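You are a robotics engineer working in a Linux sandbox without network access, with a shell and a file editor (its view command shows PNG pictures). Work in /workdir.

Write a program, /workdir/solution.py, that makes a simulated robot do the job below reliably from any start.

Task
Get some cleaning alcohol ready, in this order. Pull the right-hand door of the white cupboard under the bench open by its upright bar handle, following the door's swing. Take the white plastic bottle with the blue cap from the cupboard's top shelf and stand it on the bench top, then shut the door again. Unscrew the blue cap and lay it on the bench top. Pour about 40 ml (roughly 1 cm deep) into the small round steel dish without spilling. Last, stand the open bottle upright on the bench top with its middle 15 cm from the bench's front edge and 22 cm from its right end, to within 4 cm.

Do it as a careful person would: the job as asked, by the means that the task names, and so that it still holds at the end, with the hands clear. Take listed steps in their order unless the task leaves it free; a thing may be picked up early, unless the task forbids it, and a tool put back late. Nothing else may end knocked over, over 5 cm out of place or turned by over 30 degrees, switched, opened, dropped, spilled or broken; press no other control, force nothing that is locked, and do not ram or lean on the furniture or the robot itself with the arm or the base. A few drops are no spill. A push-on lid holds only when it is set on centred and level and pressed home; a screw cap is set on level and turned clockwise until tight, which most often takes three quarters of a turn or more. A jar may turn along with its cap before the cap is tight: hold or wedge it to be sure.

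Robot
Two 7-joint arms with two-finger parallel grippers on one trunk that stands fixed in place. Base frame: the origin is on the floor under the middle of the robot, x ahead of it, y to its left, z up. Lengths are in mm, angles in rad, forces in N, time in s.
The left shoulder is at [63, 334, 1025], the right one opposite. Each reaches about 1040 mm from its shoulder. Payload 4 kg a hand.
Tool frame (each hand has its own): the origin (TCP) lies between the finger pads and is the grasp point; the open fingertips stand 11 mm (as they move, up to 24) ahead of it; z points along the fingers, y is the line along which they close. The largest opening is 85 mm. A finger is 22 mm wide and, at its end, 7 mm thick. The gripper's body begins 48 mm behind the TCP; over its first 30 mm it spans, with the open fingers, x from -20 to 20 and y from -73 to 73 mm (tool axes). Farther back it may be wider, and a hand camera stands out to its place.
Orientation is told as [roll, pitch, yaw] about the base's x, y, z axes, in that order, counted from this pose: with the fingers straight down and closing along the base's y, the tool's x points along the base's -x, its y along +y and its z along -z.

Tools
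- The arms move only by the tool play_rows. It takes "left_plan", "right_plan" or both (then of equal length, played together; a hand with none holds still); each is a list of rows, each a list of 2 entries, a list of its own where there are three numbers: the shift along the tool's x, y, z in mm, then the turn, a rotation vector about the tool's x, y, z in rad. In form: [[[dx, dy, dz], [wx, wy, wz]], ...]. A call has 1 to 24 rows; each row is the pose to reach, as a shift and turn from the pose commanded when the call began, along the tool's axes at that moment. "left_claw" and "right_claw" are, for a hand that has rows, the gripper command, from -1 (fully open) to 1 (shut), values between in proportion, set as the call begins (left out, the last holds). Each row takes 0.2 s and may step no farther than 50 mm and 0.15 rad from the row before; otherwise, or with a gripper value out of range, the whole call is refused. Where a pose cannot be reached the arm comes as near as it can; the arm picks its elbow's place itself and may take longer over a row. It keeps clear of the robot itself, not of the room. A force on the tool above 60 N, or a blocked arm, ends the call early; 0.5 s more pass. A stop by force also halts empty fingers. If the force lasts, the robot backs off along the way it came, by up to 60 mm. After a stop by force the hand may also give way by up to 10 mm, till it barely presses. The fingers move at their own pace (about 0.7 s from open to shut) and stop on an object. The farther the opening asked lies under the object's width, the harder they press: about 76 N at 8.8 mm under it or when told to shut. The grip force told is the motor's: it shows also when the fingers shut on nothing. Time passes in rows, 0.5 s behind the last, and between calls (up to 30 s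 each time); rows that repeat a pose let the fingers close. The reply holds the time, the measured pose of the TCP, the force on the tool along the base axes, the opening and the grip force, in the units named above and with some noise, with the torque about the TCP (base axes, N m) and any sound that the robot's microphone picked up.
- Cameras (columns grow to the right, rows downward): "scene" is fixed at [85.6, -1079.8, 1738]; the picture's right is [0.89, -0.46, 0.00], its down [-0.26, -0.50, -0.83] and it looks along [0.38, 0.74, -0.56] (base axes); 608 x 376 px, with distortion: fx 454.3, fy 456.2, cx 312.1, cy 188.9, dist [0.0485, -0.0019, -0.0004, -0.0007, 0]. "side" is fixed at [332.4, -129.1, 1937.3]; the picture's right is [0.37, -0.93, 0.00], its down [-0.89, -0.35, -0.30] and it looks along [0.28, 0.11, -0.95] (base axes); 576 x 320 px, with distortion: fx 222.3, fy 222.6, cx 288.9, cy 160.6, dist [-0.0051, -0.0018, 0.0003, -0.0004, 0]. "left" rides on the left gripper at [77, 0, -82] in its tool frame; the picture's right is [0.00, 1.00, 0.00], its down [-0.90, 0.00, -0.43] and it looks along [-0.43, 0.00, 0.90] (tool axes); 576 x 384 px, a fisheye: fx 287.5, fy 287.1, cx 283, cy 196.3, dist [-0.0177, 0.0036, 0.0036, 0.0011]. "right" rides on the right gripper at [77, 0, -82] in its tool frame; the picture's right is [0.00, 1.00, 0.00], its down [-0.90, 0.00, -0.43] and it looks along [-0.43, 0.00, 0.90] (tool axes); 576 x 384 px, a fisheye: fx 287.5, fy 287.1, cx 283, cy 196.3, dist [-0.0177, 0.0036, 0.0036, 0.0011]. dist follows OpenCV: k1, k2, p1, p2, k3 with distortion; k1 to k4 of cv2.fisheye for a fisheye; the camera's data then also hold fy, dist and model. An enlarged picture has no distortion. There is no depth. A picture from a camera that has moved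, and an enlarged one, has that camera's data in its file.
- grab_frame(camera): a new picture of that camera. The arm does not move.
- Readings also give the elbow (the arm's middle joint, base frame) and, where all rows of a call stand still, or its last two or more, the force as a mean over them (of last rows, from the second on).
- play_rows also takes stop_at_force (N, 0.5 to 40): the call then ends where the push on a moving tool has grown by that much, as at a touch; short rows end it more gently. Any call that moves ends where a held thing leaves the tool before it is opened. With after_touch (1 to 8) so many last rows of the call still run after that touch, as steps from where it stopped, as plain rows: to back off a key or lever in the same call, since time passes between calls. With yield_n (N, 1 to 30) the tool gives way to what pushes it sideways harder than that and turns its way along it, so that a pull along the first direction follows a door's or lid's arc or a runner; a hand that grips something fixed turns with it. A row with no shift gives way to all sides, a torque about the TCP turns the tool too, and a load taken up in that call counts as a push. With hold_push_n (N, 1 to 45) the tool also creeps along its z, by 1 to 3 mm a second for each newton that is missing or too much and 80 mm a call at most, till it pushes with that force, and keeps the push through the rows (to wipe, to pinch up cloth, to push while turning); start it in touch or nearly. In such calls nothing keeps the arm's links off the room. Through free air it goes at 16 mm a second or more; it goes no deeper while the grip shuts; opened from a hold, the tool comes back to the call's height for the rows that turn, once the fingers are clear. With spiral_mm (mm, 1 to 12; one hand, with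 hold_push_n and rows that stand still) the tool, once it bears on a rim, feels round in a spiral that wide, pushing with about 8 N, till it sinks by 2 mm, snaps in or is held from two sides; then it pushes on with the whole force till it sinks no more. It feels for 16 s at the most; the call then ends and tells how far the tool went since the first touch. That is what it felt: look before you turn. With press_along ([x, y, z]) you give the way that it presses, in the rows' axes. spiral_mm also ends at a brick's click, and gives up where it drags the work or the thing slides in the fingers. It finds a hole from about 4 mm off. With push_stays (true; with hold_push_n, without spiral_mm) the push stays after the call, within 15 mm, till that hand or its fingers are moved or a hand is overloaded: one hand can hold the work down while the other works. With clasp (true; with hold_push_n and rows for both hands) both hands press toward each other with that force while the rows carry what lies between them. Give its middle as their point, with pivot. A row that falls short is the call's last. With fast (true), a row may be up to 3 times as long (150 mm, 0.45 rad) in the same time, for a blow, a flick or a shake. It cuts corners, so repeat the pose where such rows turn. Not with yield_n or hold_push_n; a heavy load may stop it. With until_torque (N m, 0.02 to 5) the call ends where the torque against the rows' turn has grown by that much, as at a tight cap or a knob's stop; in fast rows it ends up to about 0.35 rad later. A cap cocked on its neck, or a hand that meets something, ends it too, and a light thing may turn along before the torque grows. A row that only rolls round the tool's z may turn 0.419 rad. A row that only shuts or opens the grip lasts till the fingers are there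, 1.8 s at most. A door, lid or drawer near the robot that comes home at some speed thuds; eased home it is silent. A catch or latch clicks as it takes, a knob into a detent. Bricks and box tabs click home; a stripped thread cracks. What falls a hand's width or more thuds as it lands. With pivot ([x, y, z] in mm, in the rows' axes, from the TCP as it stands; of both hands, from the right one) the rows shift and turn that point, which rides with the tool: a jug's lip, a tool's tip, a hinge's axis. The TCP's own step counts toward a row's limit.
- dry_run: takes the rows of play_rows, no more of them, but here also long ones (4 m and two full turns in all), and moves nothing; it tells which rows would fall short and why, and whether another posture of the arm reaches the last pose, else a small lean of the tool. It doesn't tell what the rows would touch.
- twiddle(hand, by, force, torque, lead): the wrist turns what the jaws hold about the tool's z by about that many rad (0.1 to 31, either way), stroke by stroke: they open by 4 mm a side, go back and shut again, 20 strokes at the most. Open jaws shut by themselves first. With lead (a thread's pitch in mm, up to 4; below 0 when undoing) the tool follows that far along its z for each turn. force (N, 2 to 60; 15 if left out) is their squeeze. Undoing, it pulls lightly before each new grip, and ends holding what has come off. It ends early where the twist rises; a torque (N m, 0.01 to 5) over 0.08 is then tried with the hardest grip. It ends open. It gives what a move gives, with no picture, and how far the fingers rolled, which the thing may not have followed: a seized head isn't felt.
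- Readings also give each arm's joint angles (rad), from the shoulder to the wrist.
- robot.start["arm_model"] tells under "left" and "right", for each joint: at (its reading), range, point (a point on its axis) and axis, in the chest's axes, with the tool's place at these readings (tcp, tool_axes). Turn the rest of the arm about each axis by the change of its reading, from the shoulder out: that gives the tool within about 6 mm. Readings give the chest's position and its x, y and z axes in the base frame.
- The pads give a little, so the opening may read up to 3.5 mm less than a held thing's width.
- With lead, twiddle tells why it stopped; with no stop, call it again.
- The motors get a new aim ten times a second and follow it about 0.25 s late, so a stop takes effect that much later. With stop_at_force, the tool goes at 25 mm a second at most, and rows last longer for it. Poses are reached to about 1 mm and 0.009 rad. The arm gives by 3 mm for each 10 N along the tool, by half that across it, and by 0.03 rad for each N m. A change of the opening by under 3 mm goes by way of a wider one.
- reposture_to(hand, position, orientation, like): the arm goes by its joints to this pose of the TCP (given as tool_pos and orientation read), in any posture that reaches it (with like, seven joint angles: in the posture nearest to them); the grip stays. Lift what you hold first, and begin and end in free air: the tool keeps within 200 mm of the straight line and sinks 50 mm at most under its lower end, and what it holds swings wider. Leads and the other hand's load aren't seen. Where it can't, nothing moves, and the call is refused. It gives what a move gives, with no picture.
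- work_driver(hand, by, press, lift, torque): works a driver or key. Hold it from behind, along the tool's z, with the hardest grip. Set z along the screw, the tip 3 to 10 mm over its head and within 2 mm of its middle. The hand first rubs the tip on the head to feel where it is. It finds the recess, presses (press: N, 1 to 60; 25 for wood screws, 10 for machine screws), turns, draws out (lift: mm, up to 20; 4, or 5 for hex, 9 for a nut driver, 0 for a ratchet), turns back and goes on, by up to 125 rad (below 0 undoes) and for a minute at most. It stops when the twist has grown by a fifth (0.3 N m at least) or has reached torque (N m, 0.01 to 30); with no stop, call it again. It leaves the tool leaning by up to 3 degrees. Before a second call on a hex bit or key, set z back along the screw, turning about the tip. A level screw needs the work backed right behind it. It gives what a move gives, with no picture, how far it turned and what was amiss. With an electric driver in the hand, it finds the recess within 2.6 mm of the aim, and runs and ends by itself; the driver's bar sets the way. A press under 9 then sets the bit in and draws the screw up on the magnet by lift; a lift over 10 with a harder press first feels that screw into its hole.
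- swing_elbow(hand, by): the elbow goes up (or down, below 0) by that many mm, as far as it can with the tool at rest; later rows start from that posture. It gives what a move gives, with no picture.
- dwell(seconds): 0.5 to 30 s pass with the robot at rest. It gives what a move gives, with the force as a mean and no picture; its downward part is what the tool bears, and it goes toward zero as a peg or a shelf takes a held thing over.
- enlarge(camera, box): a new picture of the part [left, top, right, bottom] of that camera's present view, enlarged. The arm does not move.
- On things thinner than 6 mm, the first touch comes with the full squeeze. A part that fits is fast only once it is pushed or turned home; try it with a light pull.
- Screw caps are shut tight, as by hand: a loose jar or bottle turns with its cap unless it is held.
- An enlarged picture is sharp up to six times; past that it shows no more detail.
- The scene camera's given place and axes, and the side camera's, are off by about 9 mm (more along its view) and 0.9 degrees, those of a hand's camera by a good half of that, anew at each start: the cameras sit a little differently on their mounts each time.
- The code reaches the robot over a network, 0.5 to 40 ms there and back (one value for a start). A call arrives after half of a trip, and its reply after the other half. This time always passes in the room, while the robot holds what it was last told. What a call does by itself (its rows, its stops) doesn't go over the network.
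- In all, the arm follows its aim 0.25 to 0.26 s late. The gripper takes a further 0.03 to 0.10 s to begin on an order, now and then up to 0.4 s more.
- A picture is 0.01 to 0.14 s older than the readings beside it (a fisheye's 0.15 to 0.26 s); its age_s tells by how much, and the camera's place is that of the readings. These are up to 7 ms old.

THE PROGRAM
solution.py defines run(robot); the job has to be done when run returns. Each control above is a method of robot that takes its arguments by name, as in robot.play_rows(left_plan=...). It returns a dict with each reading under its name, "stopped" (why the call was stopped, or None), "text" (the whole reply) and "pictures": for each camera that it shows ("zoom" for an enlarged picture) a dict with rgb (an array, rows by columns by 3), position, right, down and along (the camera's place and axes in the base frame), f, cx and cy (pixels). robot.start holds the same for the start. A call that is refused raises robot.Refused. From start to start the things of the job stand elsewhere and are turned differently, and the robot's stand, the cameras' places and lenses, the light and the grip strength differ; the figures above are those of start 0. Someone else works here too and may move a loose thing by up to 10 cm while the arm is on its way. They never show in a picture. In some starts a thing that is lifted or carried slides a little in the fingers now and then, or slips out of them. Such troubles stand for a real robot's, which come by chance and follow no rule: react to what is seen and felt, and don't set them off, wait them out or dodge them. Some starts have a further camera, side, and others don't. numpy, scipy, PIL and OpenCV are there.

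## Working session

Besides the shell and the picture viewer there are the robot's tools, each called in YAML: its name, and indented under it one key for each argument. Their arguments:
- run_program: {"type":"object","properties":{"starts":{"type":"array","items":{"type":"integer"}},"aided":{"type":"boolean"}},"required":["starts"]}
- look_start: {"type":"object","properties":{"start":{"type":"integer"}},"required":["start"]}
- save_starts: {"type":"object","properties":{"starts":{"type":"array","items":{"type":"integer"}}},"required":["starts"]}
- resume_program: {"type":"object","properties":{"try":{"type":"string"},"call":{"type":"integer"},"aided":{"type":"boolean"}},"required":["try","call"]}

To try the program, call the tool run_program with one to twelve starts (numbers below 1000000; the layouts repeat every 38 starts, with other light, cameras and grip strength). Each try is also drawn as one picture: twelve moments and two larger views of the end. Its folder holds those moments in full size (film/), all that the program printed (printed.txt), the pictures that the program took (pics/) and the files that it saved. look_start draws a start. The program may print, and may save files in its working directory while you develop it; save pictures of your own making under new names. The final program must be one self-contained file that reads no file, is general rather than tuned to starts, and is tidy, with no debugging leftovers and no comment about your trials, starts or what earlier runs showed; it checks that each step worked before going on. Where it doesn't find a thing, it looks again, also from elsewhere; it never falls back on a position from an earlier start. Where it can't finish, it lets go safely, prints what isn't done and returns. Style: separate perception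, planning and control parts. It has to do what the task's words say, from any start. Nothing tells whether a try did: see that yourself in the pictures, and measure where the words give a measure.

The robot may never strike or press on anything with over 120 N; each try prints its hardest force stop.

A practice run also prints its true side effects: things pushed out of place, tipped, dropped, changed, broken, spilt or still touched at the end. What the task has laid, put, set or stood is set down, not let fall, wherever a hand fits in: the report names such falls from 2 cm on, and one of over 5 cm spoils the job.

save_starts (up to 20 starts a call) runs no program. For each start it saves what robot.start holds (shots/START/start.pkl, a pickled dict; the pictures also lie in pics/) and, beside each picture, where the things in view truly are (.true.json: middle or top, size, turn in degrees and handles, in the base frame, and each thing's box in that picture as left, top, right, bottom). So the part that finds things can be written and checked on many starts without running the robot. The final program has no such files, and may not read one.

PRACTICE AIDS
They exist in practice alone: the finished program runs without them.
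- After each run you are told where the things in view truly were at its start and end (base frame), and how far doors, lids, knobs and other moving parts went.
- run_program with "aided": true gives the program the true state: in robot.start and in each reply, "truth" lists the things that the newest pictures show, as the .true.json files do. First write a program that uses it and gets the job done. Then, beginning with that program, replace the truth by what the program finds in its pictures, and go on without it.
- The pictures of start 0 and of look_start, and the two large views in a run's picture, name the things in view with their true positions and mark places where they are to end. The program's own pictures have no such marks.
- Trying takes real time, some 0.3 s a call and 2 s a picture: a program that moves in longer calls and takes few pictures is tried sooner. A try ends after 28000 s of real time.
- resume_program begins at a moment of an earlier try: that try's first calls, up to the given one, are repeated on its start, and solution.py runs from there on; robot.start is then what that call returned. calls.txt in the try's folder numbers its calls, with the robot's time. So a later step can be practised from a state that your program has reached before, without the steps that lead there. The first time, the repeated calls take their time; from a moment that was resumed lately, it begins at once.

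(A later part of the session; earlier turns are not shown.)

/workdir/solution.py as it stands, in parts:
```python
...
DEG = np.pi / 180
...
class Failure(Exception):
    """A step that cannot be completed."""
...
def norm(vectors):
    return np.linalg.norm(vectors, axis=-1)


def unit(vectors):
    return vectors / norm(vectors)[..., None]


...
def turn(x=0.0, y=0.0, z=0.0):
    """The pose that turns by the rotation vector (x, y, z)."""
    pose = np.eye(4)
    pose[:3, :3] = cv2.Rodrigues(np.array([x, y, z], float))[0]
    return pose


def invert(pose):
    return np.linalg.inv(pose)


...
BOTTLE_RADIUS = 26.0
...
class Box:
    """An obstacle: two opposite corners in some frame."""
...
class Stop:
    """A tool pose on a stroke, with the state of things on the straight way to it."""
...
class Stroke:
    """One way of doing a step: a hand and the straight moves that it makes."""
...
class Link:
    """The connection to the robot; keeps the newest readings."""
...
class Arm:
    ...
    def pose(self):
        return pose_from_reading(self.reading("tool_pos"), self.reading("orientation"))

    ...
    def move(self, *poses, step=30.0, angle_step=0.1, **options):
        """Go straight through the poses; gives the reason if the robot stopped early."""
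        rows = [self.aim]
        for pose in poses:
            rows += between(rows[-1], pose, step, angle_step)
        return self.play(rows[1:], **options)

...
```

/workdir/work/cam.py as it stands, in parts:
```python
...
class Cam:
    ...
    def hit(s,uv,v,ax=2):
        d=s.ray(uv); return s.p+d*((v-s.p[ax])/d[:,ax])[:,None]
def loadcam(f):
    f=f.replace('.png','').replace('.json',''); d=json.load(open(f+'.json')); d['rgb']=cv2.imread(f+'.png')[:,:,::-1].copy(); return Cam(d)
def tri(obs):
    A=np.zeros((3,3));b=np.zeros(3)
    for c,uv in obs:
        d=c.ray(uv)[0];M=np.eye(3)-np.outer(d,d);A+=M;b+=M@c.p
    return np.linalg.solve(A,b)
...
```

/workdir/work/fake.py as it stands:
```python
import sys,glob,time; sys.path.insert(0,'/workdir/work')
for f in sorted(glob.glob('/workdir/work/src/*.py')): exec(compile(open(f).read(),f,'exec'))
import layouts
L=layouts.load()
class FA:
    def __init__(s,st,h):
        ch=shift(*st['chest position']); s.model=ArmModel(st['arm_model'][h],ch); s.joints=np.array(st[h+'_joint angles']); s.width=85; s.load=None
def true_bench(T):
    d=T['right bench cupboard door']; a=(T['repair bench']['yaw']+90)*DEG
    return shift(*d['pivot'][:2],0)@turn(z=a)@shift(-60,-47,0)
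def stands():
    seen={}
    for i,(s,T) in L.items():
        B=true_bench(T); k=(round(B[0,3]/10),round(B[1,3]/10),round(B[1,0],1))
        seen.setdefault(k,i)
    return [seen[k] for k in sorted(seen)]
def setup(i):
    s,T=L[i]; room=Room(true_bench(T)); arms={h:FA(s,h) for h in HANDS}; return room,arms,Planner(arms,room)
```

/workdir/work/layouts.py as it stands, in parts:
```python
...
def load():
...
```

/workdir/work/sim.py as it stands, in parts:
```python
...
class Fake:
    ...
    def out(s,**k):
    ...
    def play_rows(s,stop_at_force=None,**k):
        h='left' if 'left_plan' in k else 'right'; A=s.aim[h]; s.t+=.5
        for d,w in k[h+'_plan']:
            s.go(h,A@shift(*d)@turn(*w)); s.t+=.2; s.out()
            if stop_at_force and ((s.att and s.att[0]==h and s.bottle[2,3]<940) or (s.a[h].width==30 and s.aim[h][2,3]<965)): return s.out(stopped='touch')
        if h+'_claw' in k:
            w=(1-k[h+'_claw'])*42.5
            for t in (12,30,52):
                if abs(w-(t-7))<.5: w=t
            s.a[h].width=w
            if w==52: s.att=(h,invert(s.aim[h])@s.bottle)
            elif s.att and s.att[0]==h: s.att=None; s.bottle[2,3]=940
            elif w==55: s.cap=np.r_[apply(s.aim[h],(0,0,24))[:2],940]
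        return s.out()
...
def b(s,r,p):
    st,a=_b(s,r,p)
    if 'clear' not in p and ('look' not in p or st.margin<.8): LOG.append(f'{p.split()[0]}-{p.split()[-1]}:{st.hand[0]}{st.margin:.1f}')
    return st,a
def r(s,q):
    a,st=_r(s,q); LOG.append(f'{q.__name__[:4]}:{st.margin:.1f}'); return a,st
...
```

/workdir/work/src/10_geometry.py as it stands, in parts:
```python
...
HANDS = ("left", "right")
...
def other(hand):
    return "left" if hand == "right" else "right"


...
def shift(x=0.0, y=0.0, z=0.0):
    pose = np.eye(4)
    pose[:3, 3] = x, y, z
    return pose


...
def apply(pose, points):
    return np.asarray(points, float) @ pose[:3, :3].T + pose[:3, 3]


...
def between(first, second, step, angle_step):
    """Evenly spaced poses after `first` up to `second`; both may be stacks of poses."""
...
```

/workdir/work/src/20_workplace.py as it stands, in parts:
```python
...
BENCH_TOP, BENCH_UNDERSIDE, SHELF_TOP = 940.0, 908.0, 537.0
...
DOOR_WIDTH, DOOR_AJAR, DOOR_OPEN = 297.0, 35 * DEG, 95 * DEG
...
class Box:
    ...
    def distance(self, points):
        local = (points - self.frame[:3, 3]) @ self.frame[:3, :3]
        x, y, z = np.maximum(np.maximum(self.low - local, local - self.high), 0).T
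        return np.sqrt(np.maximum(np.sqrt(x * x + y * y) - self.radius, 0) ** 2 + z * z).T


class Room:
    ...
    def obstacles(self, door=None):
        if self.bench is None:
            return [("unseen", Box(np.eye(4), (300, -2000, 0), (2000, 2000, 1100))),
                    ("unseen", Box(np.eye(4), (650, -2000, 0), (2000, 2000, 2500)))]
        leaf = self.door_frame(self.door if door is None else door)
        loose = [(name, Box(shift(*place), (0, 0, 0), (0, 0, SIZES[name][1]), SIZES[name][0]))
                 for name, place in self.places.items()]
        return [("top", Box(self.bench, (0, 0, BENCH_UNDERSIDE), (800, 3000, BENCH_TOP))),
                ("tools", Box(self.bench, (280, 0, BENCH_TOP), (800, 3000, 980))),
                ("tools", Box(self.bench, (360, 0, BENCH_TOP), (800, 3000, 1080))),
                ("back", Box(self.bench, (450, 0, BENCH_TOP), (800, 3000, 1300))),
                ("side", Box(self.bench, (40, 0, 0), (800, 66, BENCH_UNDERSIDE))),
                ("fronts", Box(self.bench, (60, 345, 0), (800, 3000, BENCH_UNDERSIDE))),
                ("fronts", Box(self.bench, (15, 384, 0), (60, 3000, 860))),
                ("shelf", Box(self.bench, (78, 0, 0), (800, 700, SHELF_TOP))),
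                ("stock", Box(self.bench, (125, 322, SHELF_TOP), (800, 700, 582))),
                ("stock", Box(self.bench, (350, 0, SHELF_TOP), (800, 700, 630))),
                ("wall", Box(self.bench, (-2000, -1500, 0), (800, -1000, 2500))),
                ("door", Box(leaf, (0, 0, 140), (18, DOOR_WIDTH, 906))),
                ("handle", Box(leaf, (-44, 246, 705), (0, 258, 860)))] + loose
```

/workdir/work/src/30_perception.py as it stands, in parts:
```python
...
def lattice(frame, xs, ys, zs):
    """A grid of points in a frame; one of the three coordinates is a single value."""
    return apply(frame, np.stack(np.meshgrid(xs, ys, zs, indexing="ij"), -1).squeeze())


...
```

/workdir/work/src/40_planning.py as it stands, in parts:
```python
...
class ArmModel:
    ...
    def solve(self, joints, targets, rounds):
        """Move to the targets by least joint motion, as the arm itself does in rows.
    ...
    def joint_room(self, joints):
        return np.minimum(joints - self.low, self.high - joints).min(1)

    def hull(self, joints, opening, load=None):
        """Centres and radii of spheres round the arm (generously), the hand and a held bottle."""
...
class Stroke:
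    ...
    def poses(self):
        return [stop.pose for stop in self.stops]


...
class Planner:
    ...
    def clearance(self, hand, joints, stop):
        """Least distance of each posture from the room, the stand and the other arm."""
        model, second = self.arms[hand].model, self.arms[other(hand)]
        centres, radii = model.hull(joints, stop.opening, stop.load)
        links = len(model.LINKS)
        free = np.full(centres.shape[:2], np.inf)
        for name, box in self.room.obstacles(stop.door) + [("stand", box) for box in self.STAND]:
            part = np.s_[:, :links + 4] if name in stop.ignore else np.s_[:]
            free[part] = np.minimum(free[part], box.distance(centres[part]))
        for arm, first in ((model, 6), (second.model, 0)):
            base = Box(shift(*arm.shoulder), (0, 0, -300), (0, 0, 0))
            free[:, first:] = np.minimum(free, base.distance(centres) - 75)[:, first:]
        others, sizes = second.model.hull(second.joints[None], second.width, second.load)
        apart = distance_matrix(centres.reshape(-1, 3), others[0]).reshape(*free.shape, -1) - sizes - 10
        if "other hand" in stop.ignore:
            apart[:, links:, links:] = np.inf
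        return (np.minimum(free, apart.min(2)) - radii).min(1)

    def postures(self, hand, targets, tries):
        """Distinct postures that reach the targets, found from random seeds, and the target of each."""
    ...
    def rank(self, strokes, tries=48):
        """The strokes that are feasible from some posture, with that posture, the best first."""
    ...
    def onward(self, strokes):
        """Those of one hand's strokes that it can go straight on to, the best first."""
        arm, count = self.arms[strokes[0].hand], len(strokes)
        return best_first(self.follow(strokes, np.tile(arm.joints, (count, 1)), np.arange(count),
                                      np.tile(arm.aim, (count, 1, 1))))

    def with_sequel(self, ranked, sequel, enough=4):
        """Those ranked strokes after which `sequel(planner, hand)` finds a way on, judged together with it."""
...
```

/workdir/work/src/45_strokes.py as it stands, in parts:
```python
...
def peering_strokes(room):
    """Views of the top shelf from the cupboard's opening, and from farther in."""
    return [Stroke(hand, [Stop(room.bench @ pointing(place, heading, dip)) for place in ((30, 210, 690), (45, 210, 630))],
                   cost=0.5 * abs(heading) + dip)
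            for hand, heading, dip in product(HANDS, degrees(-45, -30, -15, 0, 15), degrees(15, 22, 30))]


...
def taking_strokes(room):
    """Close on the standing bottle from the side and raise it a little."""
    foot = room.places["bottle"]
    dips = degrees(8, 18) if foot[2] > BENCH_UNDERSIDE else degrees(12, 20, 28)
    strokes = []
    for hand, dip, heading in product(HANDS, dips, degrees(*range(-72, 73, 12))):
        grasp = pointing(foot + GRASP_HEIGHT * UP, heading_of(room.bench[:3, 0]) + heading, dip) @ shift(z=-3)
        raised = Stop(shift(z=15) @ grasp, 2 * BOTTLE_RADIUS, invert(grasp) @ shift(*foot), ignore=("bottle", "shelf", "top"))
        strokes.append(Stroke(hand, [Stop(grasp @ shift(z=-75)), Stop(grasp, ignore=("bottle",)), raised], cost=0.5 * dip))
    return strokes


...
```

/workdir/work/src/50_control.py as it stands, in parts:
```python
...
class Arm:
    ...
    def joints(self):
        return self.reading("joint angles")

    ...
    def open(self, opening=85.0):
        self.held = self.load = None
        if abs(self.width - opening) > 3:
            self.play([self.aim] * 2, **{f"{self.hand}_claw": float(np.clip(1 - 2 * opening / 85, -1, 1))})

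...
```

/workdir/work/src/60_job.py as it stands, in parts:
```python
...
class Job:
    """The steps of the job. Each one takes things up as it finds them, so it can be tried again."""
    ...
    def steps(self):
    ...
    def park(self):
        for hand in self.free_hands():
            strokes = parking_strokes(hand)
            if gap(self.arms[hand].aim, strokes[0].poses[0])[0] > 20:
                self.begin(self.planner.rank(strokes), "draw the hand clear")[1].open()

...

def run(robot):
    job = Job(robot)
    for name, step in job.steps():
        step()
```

```bash
cd /workdir && sed -i 's/if abs(w-(t-7))<.5: w=t/if abs(w-(t-7))<.5 and (t<52 or norm(s.aim[h][:3,3]-s.bottle[:3,3])<80): w=t/' work/sim.py && cat > work/simall.sh <<'E'
cd /workdir; S=$1
(timeout 560 python3 work/sim.py $S 8 27 2 12 10 26 3 > /tmp/a.txt 2>&1 & timeout 560 python3 work/sim.py $S 5 0 7 37 1 6 24 > /tmp/b.txt 2>&1; wait); cat /tmp/a.txt /tmp/b.txt | sed 's/reach-handle/H/g;s/take-bottle/T/g;s/reach-cap/C/g' | cut -c1-400
E
bash work/simall.sh 0
```

```text
8 [183. 269.] H:l0.9 H:r0.6 T:l0.4 leav:1.0 set-down:l1.0 H:r0.9 H:l0.4 T:l0.7 offe:0.7 C:r0.7 lay-down:r1.0 pour:0.6 plac:0.4 sim 617 cpu 13
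27 [231. 222.] H:l1.0 H:r0.4 T:l0.8 leav:1.0 set-down:l1.0 H:r0.8 H:l0.6 T:l0.6 offe:0.6 C:r0.5 lay-down:r1.0 pour:0.7 plac:0.4 sim 633 cpu 14
2 [174. 221.] H:l0.9 H:r0.4 T:l1.0 leav:1.0 set-down:l1.0 H:r0.7 H:l0.9 T:l0.2 offe:0.2 C:r0.2 lay-down:r1.0 pour:0.6 plac:0.4 sim 621 cpu 16
12 [173. 266.] H:l0.9 H:r0.6 T:l0.5 leav:1.0 set-down:l1.0 H:r0.9 H:r0.6 T:l0.2 offe:0.2 C:r0.3 lay-down:r1.0 pour:0.7 plac:0.4 sim 614 cpu 14
10 [264. 215.] H:l1.0 H:r0.5 T:l0.8 leav:1.0 set-down:l1.0 H:r0.9 H:l0.9 T:l0.0 offe:0.0 C:r0.0 lay-down:r1.0 pour:0.6 plac:0.4 sim 626 cpu 17
26 [204. 216.] H:l0.9 H:r0.6 T:l0.6 leav:0.8 set-down:l1.0 H:r0.9 H:r0.6 T:r1.0 offe:1.0 C:l0.9 lay-down:l1.0 pour:0.6 plac:0.4 sim 635 cpu 14
3 [151. 217.] H:l1.0 H:r0.6 T:l1.0 leav:1.0 set-down:l1.0 H:r0.9 H:l0.6 T:l1.0 offe:1.0 C:r1.0 lay-down:r1.0 pour:0.6 plac:0.4 sim 626 cpu 17
5 [245. 257.] H:l1.0 H:r0.6 T:l0.6 leav:1.0 set-down:l1.0 H:r0.9 H:l0.9 T:l0.9 offe:0.9 C:r0.9 lay-down:r1.0 pour:0.6 plac:0.4 sim 620 cpu 15
0 [223. 219.] H:l1.0 H:r0.8 !![stand the bottle on the bench: no clear way to take the bottle] !![stand the bottle on the bench: no clear way to take the bottle] !![stand the bottle on the bench: no clear way to take the bottle] sim 180 cpu 9
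7 [221. 263.] H:l1.0 H:r0.6 !![stand the bottle on the bench: no clear way to take the bottle] !![stand the bottle on the bench: no clear way to take the bottle] !![stand the bottle on the bench: no clear way to take the bottle] sim 161 cpu 9
37 [232. 246.] H:r1.0 H:r1.0 !![stand the bottle on the bench: no clear way to take the bottle] !![stand the bottle on the bench: no clear way to take the bottle] !![stand the bottle on the bench: no clear way to take the bottle] sim 165 cpu 12
1 [207. 267.] H:l1.0 H:r0.9 !![stand the bottle on the bench: no clear way to take the bottle] !![stand the bottle on the bench: no clear way to take the bottle] T:r0.5 leav:1.0 set-down:r1.0 H:r1.0 H:l1.0 T:l1.0 offe:1.0 C:r1.0 lay-down:r1.0 pour:0.7 plac:0.4 sim 643 cpu 16
6 [210. 224.] H:r1.0 H:r1.0 !![stand the bottle on the bench: no clear way to take the bottle] !![stand the bottle on the bench: no clear way to take the bottle] !![stand the bottle on the bench: no clear way to take the bottle] sim 166 cpu 11
24 [183. 228.] H:l1.0 H:r0.4 T:r0.8 leav:1.0 set-down:r1.0 H:r0.9 H:l0.9 T:r0.3 offe:0.3 C:l0.2 lay-down:l1.0 pour:0.6 plac:0.4 sim 611 cpu 15
```

```bash
cd /workdir && cat > work/why.py <<'E'
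import collections
def parts(P,hand,q,stop):
    m,s=P.arms[hand].model,P.arms[other(hand)]; c,r=m.hull(q[None],stop.opening,stop.load); c=c[0]; out={}
    for n,b in P.room.obstacles(stop.door)+[('stand%d'%i,b) for i,b in enumerate(P.STAND)]:
        d=b.distance(c)-r
        if n in stop.ignore: d=d[:11+BODY]
        out[f'{n}/{d.argmin()}']=min(d.min()/20,out.get(f'{n}/{d.argmin()}',9))
    o,z=s.model.hull(s.joints[None],s.width,s.load); a=distance_matrix(c,o[0])-z-10-r[:,None]
    if 'other hand' in stop.ignore: a[11:,11:]=999
    out['other/%d-%d'%np.unravel_index(a.argmin(),a.shape)]=a.min()/20
    for arm,f in((m,6),(s.model,0)):
        d=(Box(shift(*arm.shoulder),(0,0,-300),(0,0,0)).distance(c)-75-r)[f:]; out[f'base{f}/{d.argmin()+f}']=d.min()/20
    j=np.minimum(q-m.low,m.high-q); out[f'joint{j.argmin()+1}']=(j.min()-.04)/.3
    return out
def why(P,st,q=None,before=None,first=False):
    q=st.start if q is None else q; m=P.arms[st.hand].model; before=st.poses[0] if before is None else before; best=(9,'',0)
    for k,stop in enumerate(st.stops):
        for p in between(before,stop.pose,35,.15):
            Q,ok,ag=m.solve(q[None],p[None],3); q=Q[0]; o=parts(P,st.hand,q,stop); o['agility']=(ag[0]-.04)/.1; o['reach']=1 if ok[0] else -1
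            n=min(o,key=o.get)
            if o[n]<best[0]: best=(round(float(o[n]),2),n,k)
            if first and best[0]<-1: return best
        before=stop.pose
    return best
def whys(P,S,tries=24,n=6):
    for h in HANDS:
        own=[s for s in S if s.hand==h]
        if not own: continue
        Q,I=P.postures(h,np.array([s.poses[0] for s in own]),tries)
        m=P.arms[h].model; k=np.flatnonzero((m.joint_room(Q)>-.1)&(P.clearance(h,Q,replace(own[0].stops[0],load=None))>-20))[:300]
        R=sorted([(*why(P,own[I[j]],Q[j],first=True),int(I[j])) for j in k],reverse=True); print(' ',h,len(Q),R[:n])
E
sed -i 's/np.s_\[:, :links + 4\]/np.s_[:, :links + 2]/' work/src/40_planning.py; sed -i '1a BODY=2' work/why.py
cat > /tmp/t2.py <<'E'
__name__='x'
exec(open('/workdir/work/sim.py').read()); exec(open('/workdir/work/why.py').read())
for i in map(int,sys.argv[1:]):
    W=Fake(i,np.random.default_rng(i),0); LOG=[]; job=Job(W); job.room.bench=W.B; job.park(); job.room.door=DOOR_OPEN; P=job.planner
    print(i,W.B[:2,3])
    for u in (110,180,260,330):
        row=''
        for v in (120,180,240,295):
            job.room.places['bottle']=apply(W.B,(u,v,537)); S=taking_strokes(job.room); R=P.rank(S,24)
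            row+='  |'+' '.join(f"{h[0]}{max([s.margin for s in R if s.hand==h],default=0):.1f}/{sum(s.hand==h for s in R):<3}" for h in HANDS)
        print(u,row)
    job.room.places['bottle']=apply(W.B,(260,250,537)); whys(P,taking_strokes(job.room),n=4)
E
(python3 /tmp/t2.py 0 1 2 > /tmp/a.txt & python3 /tmp/t2.py 6 37 8 >/tmp/b.txt; wait); cat /tmp/a.txt /tmp/b.txt
```

```text
0 [ 650. -420.]
110   |l0.4/65  r0.4/61   |l1.0/112 r1.0/130  |l0.9/63  r1.0/87   |l0.0/0   r0.0/0  
180   |l0.0/0   r0.1/35   |l0.0/0   r1.0/98   |l0.2/31  r1.0/71   |l0.0/0   r0.0/0  
260   |l0.0/0   r0.0/0    |l0.0/0   r1.0/71   |l0.0/0   r1.0/87   |l0.0/0   r0.0/0  
330   |l0.0/0   r0.0/0    |l0.0/0   r0.0/0    |l0.0/0   r0.0/0    |l0.0/0   r0.0/0  
  left 263 [(-1.03, 'fronts/18', 1, 5), (-1.05, 'fronts/10', 1, 18), (-1.07, 'joint4', 1, 5), (-1.07, 'fronts/18', 1, 5)]
  right 517 [(1.0, 'reach', 0, 20), (0.94, 'fronts/18', 1, 19), (0.94, 'fronts/18', 1, 19), (0.94, 'fronts/18', 1, 19)]
1 [ 700. -371.]
110   |l0.4/43  r0.4/67   |l1.0/130 r1.0/134  |l1.0/77  r1.0/89   |l0.0/0   r0.0/0  
180   |l0.0/0   r0.1/33   |l0.0/0   r1.0/105  |l0.0/0   r1.0/83   |l0.0/0   r0.0/0  
260   |l0.0/0   r0.0/0    |l0.0/0   r1.0/55   |l0.0/0   r1.0/56   |l0.0/0   r0.0/0  
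330   |l0.0/0   r0.0/0    |l0.0/0   r0.0/0    |l0.0/0   r0.0/0    |l0.0/0   r0.0/0  
  left 192 [(-1.06, 'fronts/18', 1, 18), (-1.07, 'fronts/18', 1, 31), (-1.17, 'fronts/18', 1, 18), (-1.19, 'fronts/18', 1, 18)]
  right 429 [(1.0, 'reach', 0, 20), (0.97, 'joint2', 1, 20), (0.94, 'fronts/18', 1, 19), (0.88, 'bottle/11', 2, 33)]
2 [ 500. -221.]
110   |l0.4/26  r0.4/48   |l1.0/56  r1.0/81   |l0.9/26  r0.9/34   |l0.0/0   r0.0/0  
180   |l0.1/12  r0.1/25   |l1.0/44  r1.0/75   |l1.0/54  r1.0/71   |l0.0/0   r0.0/0  
260   |l0.0/0   r0.0/0    |l1.0/36  r1.0/59   |l1.0/50  r1.0/51   |l0.0/0   r0.0/0  
330   |l0.0/0   r0.0/0    |l0.0/0   r0.0/0    |l0.0/0   r0.0/0    |l0.0/0   r0.0/0  
  left 646 [(1.0, 'reach', 0, 20), (1.0, 'reach', 0, 20), (1.0, 'reach', 0, 20), (1.0, 'reach', 0, 20)]
  right 592 [(1.0, 'reach', 0, 20), (1.0, 'reach', 0, 20), (1.0, 'reach', 0, 20), (1.0, 'reach', 0, 20)]
6 [721.81 197.34]
110   |l0.4/31  r0.0/0    |l1.0/85  r0.3/6    |l1.0/70  r0.0/0    |l0.0/0   r0.0/0  
180   |l0.1/18  r0.0/0    |l1.0/71  r0.0/0    |l1.0/76  r0.0/0    |l0.0/0   r0.0/0  
260   |l0.0/0   r0.0/0    |l1.0/44  r0.0/0    |l1.0/61  r0.0/0    |l0.0/0   r0.0/0  
330   |l0.0/0   r0.0/0    |l0.0/0   r0.0/0    |l0.0/0   r0.0/0    |l0.0/0   r0.0/0  
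  left 654 [(1.0, 'reach', 0, 20), (0.94, 'fronts/18', 1, 19), (0.94, 'fronts/18', 1, 19), (0.94, 'fronts/18', 1, 19)]Traceback (most recent call last):
  File "/tmp/t2.py", line 12, in <module>
    job.room.places['bottle']=apply(W.B,(260,250,537)); whys(P,taking_strokes(job.room),n=4)
                                                        ~~~~^^^^^^^^^^^^^^^^^^^^^^^^^^^^^^^^
  File "<string>", line 31, in whys
  File "/workdir/work/src/40_planning.py", line 141, in clearance
    apart = distance_matrix(centres.reshape(-1, 3), others[0]).reshape(*free.shape, -1) - sizes - 10
            ~~~~~~~~~~~~~~~~~~~~~~~~~~~~~~~~~~~~~~~~~~~~~~~~~~~~~~~~~~^^^^^^^^^^^^^^^^^
ValueError: cannot reshape array of size 0 into shape (0,23,newaxis)
```

```bash
cd /workdir/work && python3 - <<'E'
from cam import *
np.set_printoptions(suppress=True,precision=0)
a=loadcam('/workdir/runs/006_start12/pics/077_left'); b=loadcam('/workdir/runs/006_start12/pics/080_left'); O=np.array([550,-371,0])
pb=lambda x,y:((x-864)/1.5,y/1.5); pa=lambda x,y:(x/1.5,y/1.5)
for n,p in dict(prop_r=(1472,217),prop_l=(1352,212),drone_l=(1112,240),inch_r=(1102,260),inch_l=(975,274),wall1=(1560,240),wall2=(1635,430),back=(1450,65),foot=(1285,422)).items(): print(n,b.hit(pb(*p),537)[0]-O)
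for n,p,q in (('motors top fr',(602,121),(1483,143)),('prop top fl',(370,84),(1118,138)),('prop low top fr',(602,156),(1483,181))): print(n,tri([(a,pa(*p)),(b,pb(*q))])-O)
for n,p in dict(shelf_front=(450,445),shelf_front2=(300,408),wall=(672,400),box1=(311,338),box2=(364,205)).items(): print(n,a.hit(pa(*p),537)[0]-O)
E
grep -a "alcohol bottle\|box\|stack" ../runs/005_start0/printed.txt | head -12 | cut -c1-200
```

```text
prop_r [378. 121. 537.]
prop_l [379. 212. 537.]
drone_l [355. 380. 537.]
inch_r [337. 383. 537.]
inch_l [328. 497. 537.]
wall1 [360.  47. 537.]
wall2 [206.  39. 537.]
back [650.  59. 537.]
foot [231. 258. 537.]
motors top fr [381. 133. 603.]
prop top fl [409. 376. 585.]
prop low top fr [384. 121. 564.]
shelf_front [ 80. 209. 537.]
shelf_front2 [ 77. 312. 537.]
wall [145.  54. 537.]
box1 [130. 325. 537.]
box2 [270. 334. 537.]
   #54 t=108.9 [87] enlarge {'camera': 'left', 'box': [140, 30, 430, 300]}  1.56 times; it has an f, cx and cy of its own
alcohol bottle [155. 243. 611.] [52.0, 52.0, 148.0] -83.0 [537.0, 685.0]
frame kit box [219. 528. 558.] [125.0, 150.0, 42.0] -88.0 [537.0, 579.0]
motor box [417. 174. 580.] [95.0, 70.0, 30.0] -90.0 [565.0, 595.0]
propeller box [417. 174. 551.] [110.0, 85.0, 28.0] -89.0 [537.0, 565.0]
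```

```bash
cd /workdir && python3 - <<'E'
p='work/src/20_workplace.py'; s=open(p).read()
s=s.replace('(800, 66, BENCH_UNDERSIDE)','(800, 54, BENCH_UNDERSIDE)')
s=s.replace('''                ("fronts", Box(self.bench, (60, 345, 0), (800, 3000, BENCH_UNDERSIDE))),
''','''                ("fronts", Box(self.bench, (60, 345, 0), (80, 3000, BENCH_UNDERSIDE))),
                ("fronts", Box(self.bench, (60, 420, 0), (800, 3000, BENCH_UNDERSIDE))),
''').replace('(350, 0, SHELF_TOP), (800, 700, 630)','(358, 0, SHELF_TOP), (800, 700, 607)')
open(p,'w').write(s)
p='work/src/40_planning.py'; s=open(p).read()
s=s.replace('.reshape(*free.shape, -1)','.reshape(*free.shape, len(sizes))'); open(p,'w').write(s)
E
cat > /tmp/t2.py <<'E'
__name__='x'
exec(open('/workdir/work/sim.py').read()); exec(open('/workdir/work/why.py').read())
for i in map(int,sys.argv[1:]):
    W=Fake(i,np.random.default_rng(i),0); LOG=[]; job=Job(W); job.room.bench=W.B; job.park(); job.room.door=DOOR_OPEN; P=job.planner
    print(i,W.B[:2,3],'peer',[(s.hand,round(s.margin,1)) for s in P.rank(peering_strokes(job.room))[:2]])
    for u in (110,180,260,325):
        row=''
        for v in (100,140,240,295):
            job.room.places['bottle']=apply(W.B,(u,v,537)); S=taking_strokes(job.room); R=P.rank(S,24); del job.room.places['bottle']; Q=P.with_sequel(R,leaving_strokes)
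            row+='  |'+' '.join(f"{h[0]}{max([s.margin for s in R if s.hand==h],default=0):.1f}" for h in HANDS)+' >%.1f'%(Q[0].margin if Q else 0)
        print(u,row)
E
(python3 /tmp/t2.py 0 1 2 > /tmp/a.txt & python3 /tmp/t2.py 6 37 8 >/tmp/b.txt; wait); cat /tmp/a.txt /tmp/b.txt
```

```text
0 [ 650. -420.] peer [('left', np.float64(1.0)), ('left', np.float64(1.0))]
110   |l0.1 r0.0 >0.0  |l1.0 r1.0 >1.0  |l0.9 r1.0 >1.0  |l0.0 r0.0 >0.0
180   |l0.0 r0.0 >0.0  |l0.0 r1.0 >1.0  |l0.2 r1.0 >1.0  |l0.0 r0.0 >0.0
260   |l0.0 r0.0 >0.0  |l0.0 r1.0 >1.0  |l0.0 r1.0 >1.0  |l0.0 r0.0 >0.0
325   |l0.0 r0.0 >0.0  |l0.0 r0.2 >0.2  |l0.0 r0.2 >0.2  |l0.0 r0.0 >0.0
1 [ 700. -371.] peer [('right', np.float64(1.0)), ('right', np.float64(1.0))]
110   |l0.0 r0.0 >0.0  |l1.0 r1.0 >1.0  |l0.9 r1.0 >1.0  |l0.0 r0.0 >0.0
180   |l0.0 r0.0 >0.0  |l0.0 r1.0 >1.0  |l0.0 r1.0 >1.0  |l0.0 r0.0 >0.0
260   |l0.0 r0.0 >0.0  |l0.0 r1.0 >1.0  |l0.0 r1.0 >1.0  |l0.0 r0.0 >0.0
325   |l0.0 r0.0 >0.0  |l0.0 r0.0 >0.0  |l0.0 r0.0 >0.0  |l0.0 r0.0 >0.0
2 [ 500. -221.] peer [('right', np.float64(1.0)), ('right', np.float64(1.0))]
110   |l0.0 r0.0 >0.0  |l1.0 r1.0 >1.0  |l0.9 r0.9 >0.9  |l0.0 r0.0 >0.0
180   |l0.0 r0.0 >0.0  |l1.0 r1.0 >1.0  |l1.0 r1.0 >1.0  |l0.0 r0.0 >0.0
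260   |l0.0 r0.0 >0.0  |l1.0 r1.0 >1.0  |l1.0 r1.0 >1.0  |l0.0 r0.0 >0.0
325   |l0.0 r0.0 >0.0  |l0.2 r0.2 >0.2  |l0.2 r0.2 >0.2  |l0.0 r0.0 >0.0
6 [721.81 197.34] peer [('right', np.float64(1.0)), ('right', np.float64(1.0))]
110   |l0.0 r0.0 >0.0  |l1.0 r0.0 >1.0  |l1.0 r0.0 >1.0  |l0.0 r0.0 >0.0
180   |l0.0 r0.0 >0.0  |l1.0 r0.0 >1.0  |l1.0 r0.0 >1.0  |l0.0 r0.0 >0.0
260   |l0.0 r0.0 >0.0  |l1.0 r0.0 >1.0  |l1.0 r0.0 >1.0  |l0.0 r0.0 >0.0
325   |l0.0 r0.0 >0.0  |l0.2 r0.0 >0.2  |l0.2 r0.0 >0.2  |l0.0 r0.0 >0.0
37 [685.81 233.34] peer [('right', np.float64(1.0)), ('right', np.float64(1.0))]
110   |l0.0 r0.0 >0.0  |l1.0 r0.0 >1.0  |l1.0 r0.0 >1.0  |l0.0 r0.0 >0.0
180   |l0.0 r0.0 >0.0  |l1.0 r0.0 >1.0  |l1.0 r0.0 >1.0  |l0.0 r0.0 >0.0
260   |l0.0 r0.0 >0.0  |l1.0 r0.0 >1.0  |l1.0 r0.0 >1.0  |l0.0 r0.0 >0.0
325   |l0.0 r0.0 >0.0  |l0.2 r0.0 >0.2  |l0.2 r0.0 >0.1  |l0.0 r0.0 >0.0
8 [ 500. -421.] peer [('left', np.float64(1.0)), ('left', np.float64(1.0))]
110   |l0.0 r0.0 >0.0  |l1.0 r1.0 >1.0  |l0.9 r0.9 >0.9  |l0.0 r0.0 >0.0
180   |l0.0 r0.0 >0.0  |l1.0 r1.0 >1.0  |l1.0 r1.0 >1.0  |l0.0 r0.0 >0.0
260   |l0.0 r0.0 >0.0  |l0.9 r1.0 >1.0  |l0.9 r1.0 >1.0  |l0.0 r0.0 >0.0
325   |l0.0 r0.0 >0.0  |l0.0 r0.2 >0.2  |l0.0 r0.2 >0.2  |l0.0 r0.0 >0.0
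```

```bash
cd /workdir && python3 - <<'E'
p='work/src/45_strokes.py'; s=open(p).read()
s=s.replace('''        raised = Stop(shift(z=15) @ grasp, 2 * BOTTLE_RADIUS, invert(grasp) @ shift(*foot), ignore=("bottle", "shelf", "top"))
''','''        raised = Stop(shift(z=15) @ grasp, 2 * BOTTLE_RADIUS, invert(grasp) @ shift(*foot),
                      ignore=("bottle", "shelf", "stock", "top"))
''')
open(p,'w').write(s)
p='work/src/60_job.py'; s=open(p).read()
s=s[:s.index('\n\ndef run(robot):')]+'''
    # ---- trouble

    def recover(self):
        """After a failed try: let go of the handle and draw the empty hands back."""
        for hand, arm in self.arms.items():
            if arm.held in (None, "handle") and self.planner.clearance(hand, arm.joints[None], Stop(arm.aim, arm.width)) < 25:
                arm.open(min(arm.width + 30, 85))
                for distance in (75, 40):
                    back = Stop(arm.aim @ shift(z=-distance), arm.width, ignore=("handle", "bottle", "cap", "top", "other hand"))
                    if self.planner.onward([Stroke(hand, [back])]):
                        arm.move(back.pose, step=10)
                        break

    def persist(self, step, tries=4):
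        for left in range(tries - 1, -1, -1):
            try:
                return step()
            except Failure as failure:
                if not left:
                    raise
                print(f"Trying again: {failure}.")
                self.recover()


def run(robot):
    job = Job(robot)
    for name, step in job.steps():
        job.persist(step)
'''
open(p,'w').write(s)
E
cat > work/dev.py <<'E'


# ---- development only ----
import time as _time, json as _json, traceback as _tb
np.set_printoptions(suppress=True, precision=1, linewidth=200)
TRUTH={}; LAST={}; _N=[0]; _T0=_time.time(); REC=[]; SUM=[]; JOB=[None]
def say(*a):
    s=' '.join(map(str,a)); print(s); SUM.append(f'#{_N[0]} '+s)
def _note(r):
    if r.get('pictures'):
        LAST.clear()
        for x in r.get('truth') or []: TRUTH[x['name']]=LAST[x['name']]=x
_call=Link.call
def call(self,name,**a):
    _N[0]+=1
    try: r=_call(self,name,**a)
    except self.robot.Refused as e:
        _N[0]-=1; print('   #REFUSED',name,str(e)[:150]); raise
    _note(r)
    h=a.get('hand') or ('left' if 'left_plan' in a else 'right' if 'right_plan' in a else None)
    s=f"   #{_N[0]} t={self.readings['t']} [{_time.time()-_T0:.0f}] {name} "
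    o={k:(round(v,2) if isinstance(v,float) else v) for k,v in a.items() if k not in('left_plan','right_plan','hand','position','orientation','like')}
    if o: s+=str(o)+' '
    if h and h+'_tool_pos' in r:
        s+=f"{h[0].upper()} {r[h+'_tool_pos']} F{r[h+'_contact_force']} T{r[h+'_ft_torque']} w{r[h+'_width']}/{r[h+'_grip_force']} q{np.array(r[h+'_joint angles']).round(2).tolist()}"
        if 'like' in a: s+=' dq%.2f'%np.abs(np.array(a['like'])-r[h+'_joint angles']).max()
    ex=[l for l in r['text'].split('\n') if (not l.startswith(('t:','left_','right_','chest','left joints','right joints','stops so far','taken')) or (name=='dwell' and 'mean' in l))]
    print(s,' | '.join(ex))
    odd=[l for l in ex if l.strip() and not any(k in l for k in('mean','as much as was asked','fingers rolled','strokes:','come off'))]
    if odd: say('TEXT',' | '.join(odd)[:160])
    if h and norm(np.array(r[h+'_contact_force']))>15: say('FORCE',r[h+'_contact_force'])
    if 'like' in a and np.abs(np.array(a['like'])-r[h+'_joint angles']).max()>.15: say('DQ')
    if name=='grab_frame':
        j=JOB[0]; REC.append(dict(n=len(REC),call=_N[0],camera=a['camera'],tag=[f.name for f in _tb.extract_stack() if f.name[0]!='<'][-5:-2],truth=dict(LAST),capped=j.capped,door=float(j.room.door),
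            arms={h:dict(joints=x.joints.tolist(),width=x.width,pose=x.pose.tolist(),load=None if x.load is None else x.load.tolist()) for h,x in j.arms.items()}))
    return r
Link.call=call
def true_bench():
    d=TRUTH['right bench cupboard door']; a=(TRUTH['repair bench']['yaw']+90)*DEG
    return shift(*d['pivot'][:2],0)@turn(z=a)@shift(-60,-47,0)
def uv(p): return apply(invert(JOB[0].room.bench),p).round().astype(int).tolist()
_begin=Job.begin
def begin(self,r,p):
    print('BEGIN',p,len(r),r and (r[0].hand,round(r[0].margin,2)))
    st,a=_begin(self,r,p)
    if st.margin<.3: say('tight',p,round(st.margin,2))
    return st,a
Job.begin=begin
_init=Job.__init__
def init(self,robot): JOB[0]=self; _init(self,robot)
Job.__init__=init
_fi=Failure.__init__
def fi(self,m): say('FAILURE',m); _fi(self,m)
Failure.__init__=fi
_run=run
def run(robot):
    _note(robot.start)
    try: _run(robot)
    except Exception: say(_tb.format_exc()[-500:])
    j=JOB[0]; say('END t',j.link.readings['t'],'poured',round(j.poured,1),{k:uv(p)[:2] for k,p in j.room.places.items()})
    _json.dump(dict(rec=REC,model=robot.start['arm_model'],mounts={k:m.tolist() for k,m in j.eyes.mounts.items()},bench=None if j.room.bench is None else j.room.bench.tolist()),open('records.json','w'))
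    open('summary.txt','w').write('\n'.join(SUM)+'\n'); print(' '*1500)
E
cat > work/aided.py <<'E'
def find_bench(views): return true_bench()
def measure_bench(views,rough): return true_bench()
def find_mount(views,rough): return np.eye(4)
def find_bare_spots(v,B): return lattice(B,np.arange(60,231,10.),np.arange(70,800,10.),940).reshape(-1,3)
SEEN={}
def _moved(n,p):
    if n not in SEEN or norm(SEEN[n]-p)>4: say('AT',n,uv(p))
    SEEN[n]=p; return p
def find_dish(views,B):
    d=(TRUTH if len(views)>1 else LAST).get('steel dish')
    return None if d is None else _moved('dish',np.r_[d['centre'][:2],940.])
def find_handle(view,frame): return np.zeros(3)
def find_standing_bottle(view,B,level,capped):
    d=LAST.get('alcohol bottle')
    if d is None or d.get('tilt',0)>10: say('NOT STANDING',d); return None
    return _moved('bottle',np.r_[d['centre'][:2],level])
def find_held_bottle(view,tool,load,capped):
    d=LAST['alcohol bottle']; foot=tool@load; c=np.array(d['centre']); R=foot.copy(); R[:3,3]=0
    if capped and 'lid' in LAST: R=turn(*np.cross(foot[:3,2],unit(LAST['lid']['centre']-c)))@R
    new=shift(*c)@R@shift(z=-74); e=(c-apply(foot,(0,0,74)))@tool[:3,:3]; dt=d.get('tilt',0)-np.arccos(min(1,foot[2,2]))/DEG
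    if norm(e)>2.5 or abs(dt)>2: say('SLID',e,'tilt',round(dt,1),'axis',new[:3,2]@tool[:3,:3]*100,foot[:3,2]@tool[:3,:3]*100); return new
    return foot
def find_cap(view,B):
    d=LAST.get('lid'); return None if d is None else _moved('cap',np.r_[d['centre'][:2],940.])
E
cat work/src/*.py work/dev.py work/aided.py > solution.py; bash work/simall.sh 1
```

```text
8 [251. 244.] H:l0.9 H:r0.6 T:l1.0 leav:1.0 set-down:l1.0 H:r0.9 H:l0.4 T:r0.6 offe:0.6 C:l1.0 lay-down:l1.0 pour:0.6 plac:0.6 sim 617 cpu 12
27 [148. 215.] H:l1.0 H:r0.4 T:l1.0 leav:1.0 set-down:l1.0 H:r0.8 H:l0.6 T:l0.6 offe:0.6 C:r0.5 lay-down:r1.0 pour:0.6 plac:0.4 sim 633 cpu 12
2 [161. 241.] H:l0.9 H:r0.4 T:l1.0 leav:1.0 set-down:l1.0 H:r0.7 H:l0.7 T:r0.3 offe:0.3 C:l0.3 lay-down:l1.0 pour:0.6 plac:0.7 sim 620 cpu 11
12 [155. 259.] H:l0.9 H:r0.6 T:l0.7 leav:1.0 set-down:l1.0 H:r0.9 H:r0.6 T:l0.2 offe:0.2 C:r0.3 lay-down:r1.0 pour:0.7 plac:0.4 sim 613 cpu 9
10 [261. 236.] H:l1.0 H:r0.5 T:l1.0 leav:1.0 set-down:l1.0 H:r0.9 H:l0.9 T:l0.8 offe:0.8 C:r1.0 lay-down:r1.0 pour:0.6 plac:0.4 sim 610 cpu 10
26 [141. 266.] H:l0.9 H:r0.6 T:l0.1 leav:0.6 set-down:l1.0 H:r0.9 H:r0.6 T:r1.0 offe:1.0 C:l1.0 lay-down:l1.0 pour:0.6 plac:0.4 sim 632 cpu 11
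3 [181. 216.] H:l1.0 H:r0.6 T:l1.0 leav:1.0 set-down:l1.0 H:r0.9 H:l0.6 T:l1.0 offe:1.0 C:r1.0 lay-down:r1.0 pour:0.6 plac:0.4 sim 620 cpu 11
5 [223. 269.] H:l1.0 H:r0.6 T:l0.4 leav:1.0 set-down:l1.0 H:r0.9 H:l0.9 T:l0.9 offe:0.9 C:r0.9 lay-down:r0.3 pour:0.6 plac:0.4 sim 621 cpu 13
0 [249. 242.] H:l1.0 H:r0.8 !![stand the bottle on the bench: no clear way to take the bottle] !![stand the bottle on the bench: no clear way to take the bottle] !![stand the bottle on the bench: no clear way to take the bottle] sim 180 cpu 8
7 [224. 233.] H:l1.0 H:r0.6 T:l0.0 leav:1.0 set-down:l1.0 H:r1.0 H:l1.0 T:l0.1 offe:0.1 C:r0.1 lay-down:r1.0 pour:0.6 plac:0.4 sim 615 cpu 12
37 [252. 219.] H:r1.0 H:r1.0 !![stand the bottle on the bench: no clear way to take the bottle] !![stand the bottle on the bench: no clear way to take the bottle] !![stand the bottle on the bench: no clear way to take the bottle] sim 165 cpu 8
1 [263. 225.] H:l1.0 H:r0.9 !![stand the bottle on the bench: no clear way to take the bottle] !![stand the bottle on the bench: no clear way to take the bottle] T:r1.0 leav:1.0 set-down:r1.0 H:r1.0 H:l1.0 T:l1.0 offe:1.0 C:r1.0 lay-down:r1.0 pour:0.6 plac:0.4 sim 640 cpu 13
6 [268. 203.] H:r1.0 H:r1.0 !![stand the bottle on the bench: no clear way to take the bottle] !![stand the bottle on the bench: no clear way to take the bottle] !![stand the bottle on the bench: no clear way to take the bottle] sim 166 cpu 7
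24 [242. 255.] H:l1.0 H:r0.4 T:r0.8 leav:1.0 set-down:r1.0 H:r0.9 H:l0.9 T:r0.3 offe:0.3 C:l0.2 lay-down:l1.0 pour:0.6 plac:0.4 sim 612 cpu 10
```

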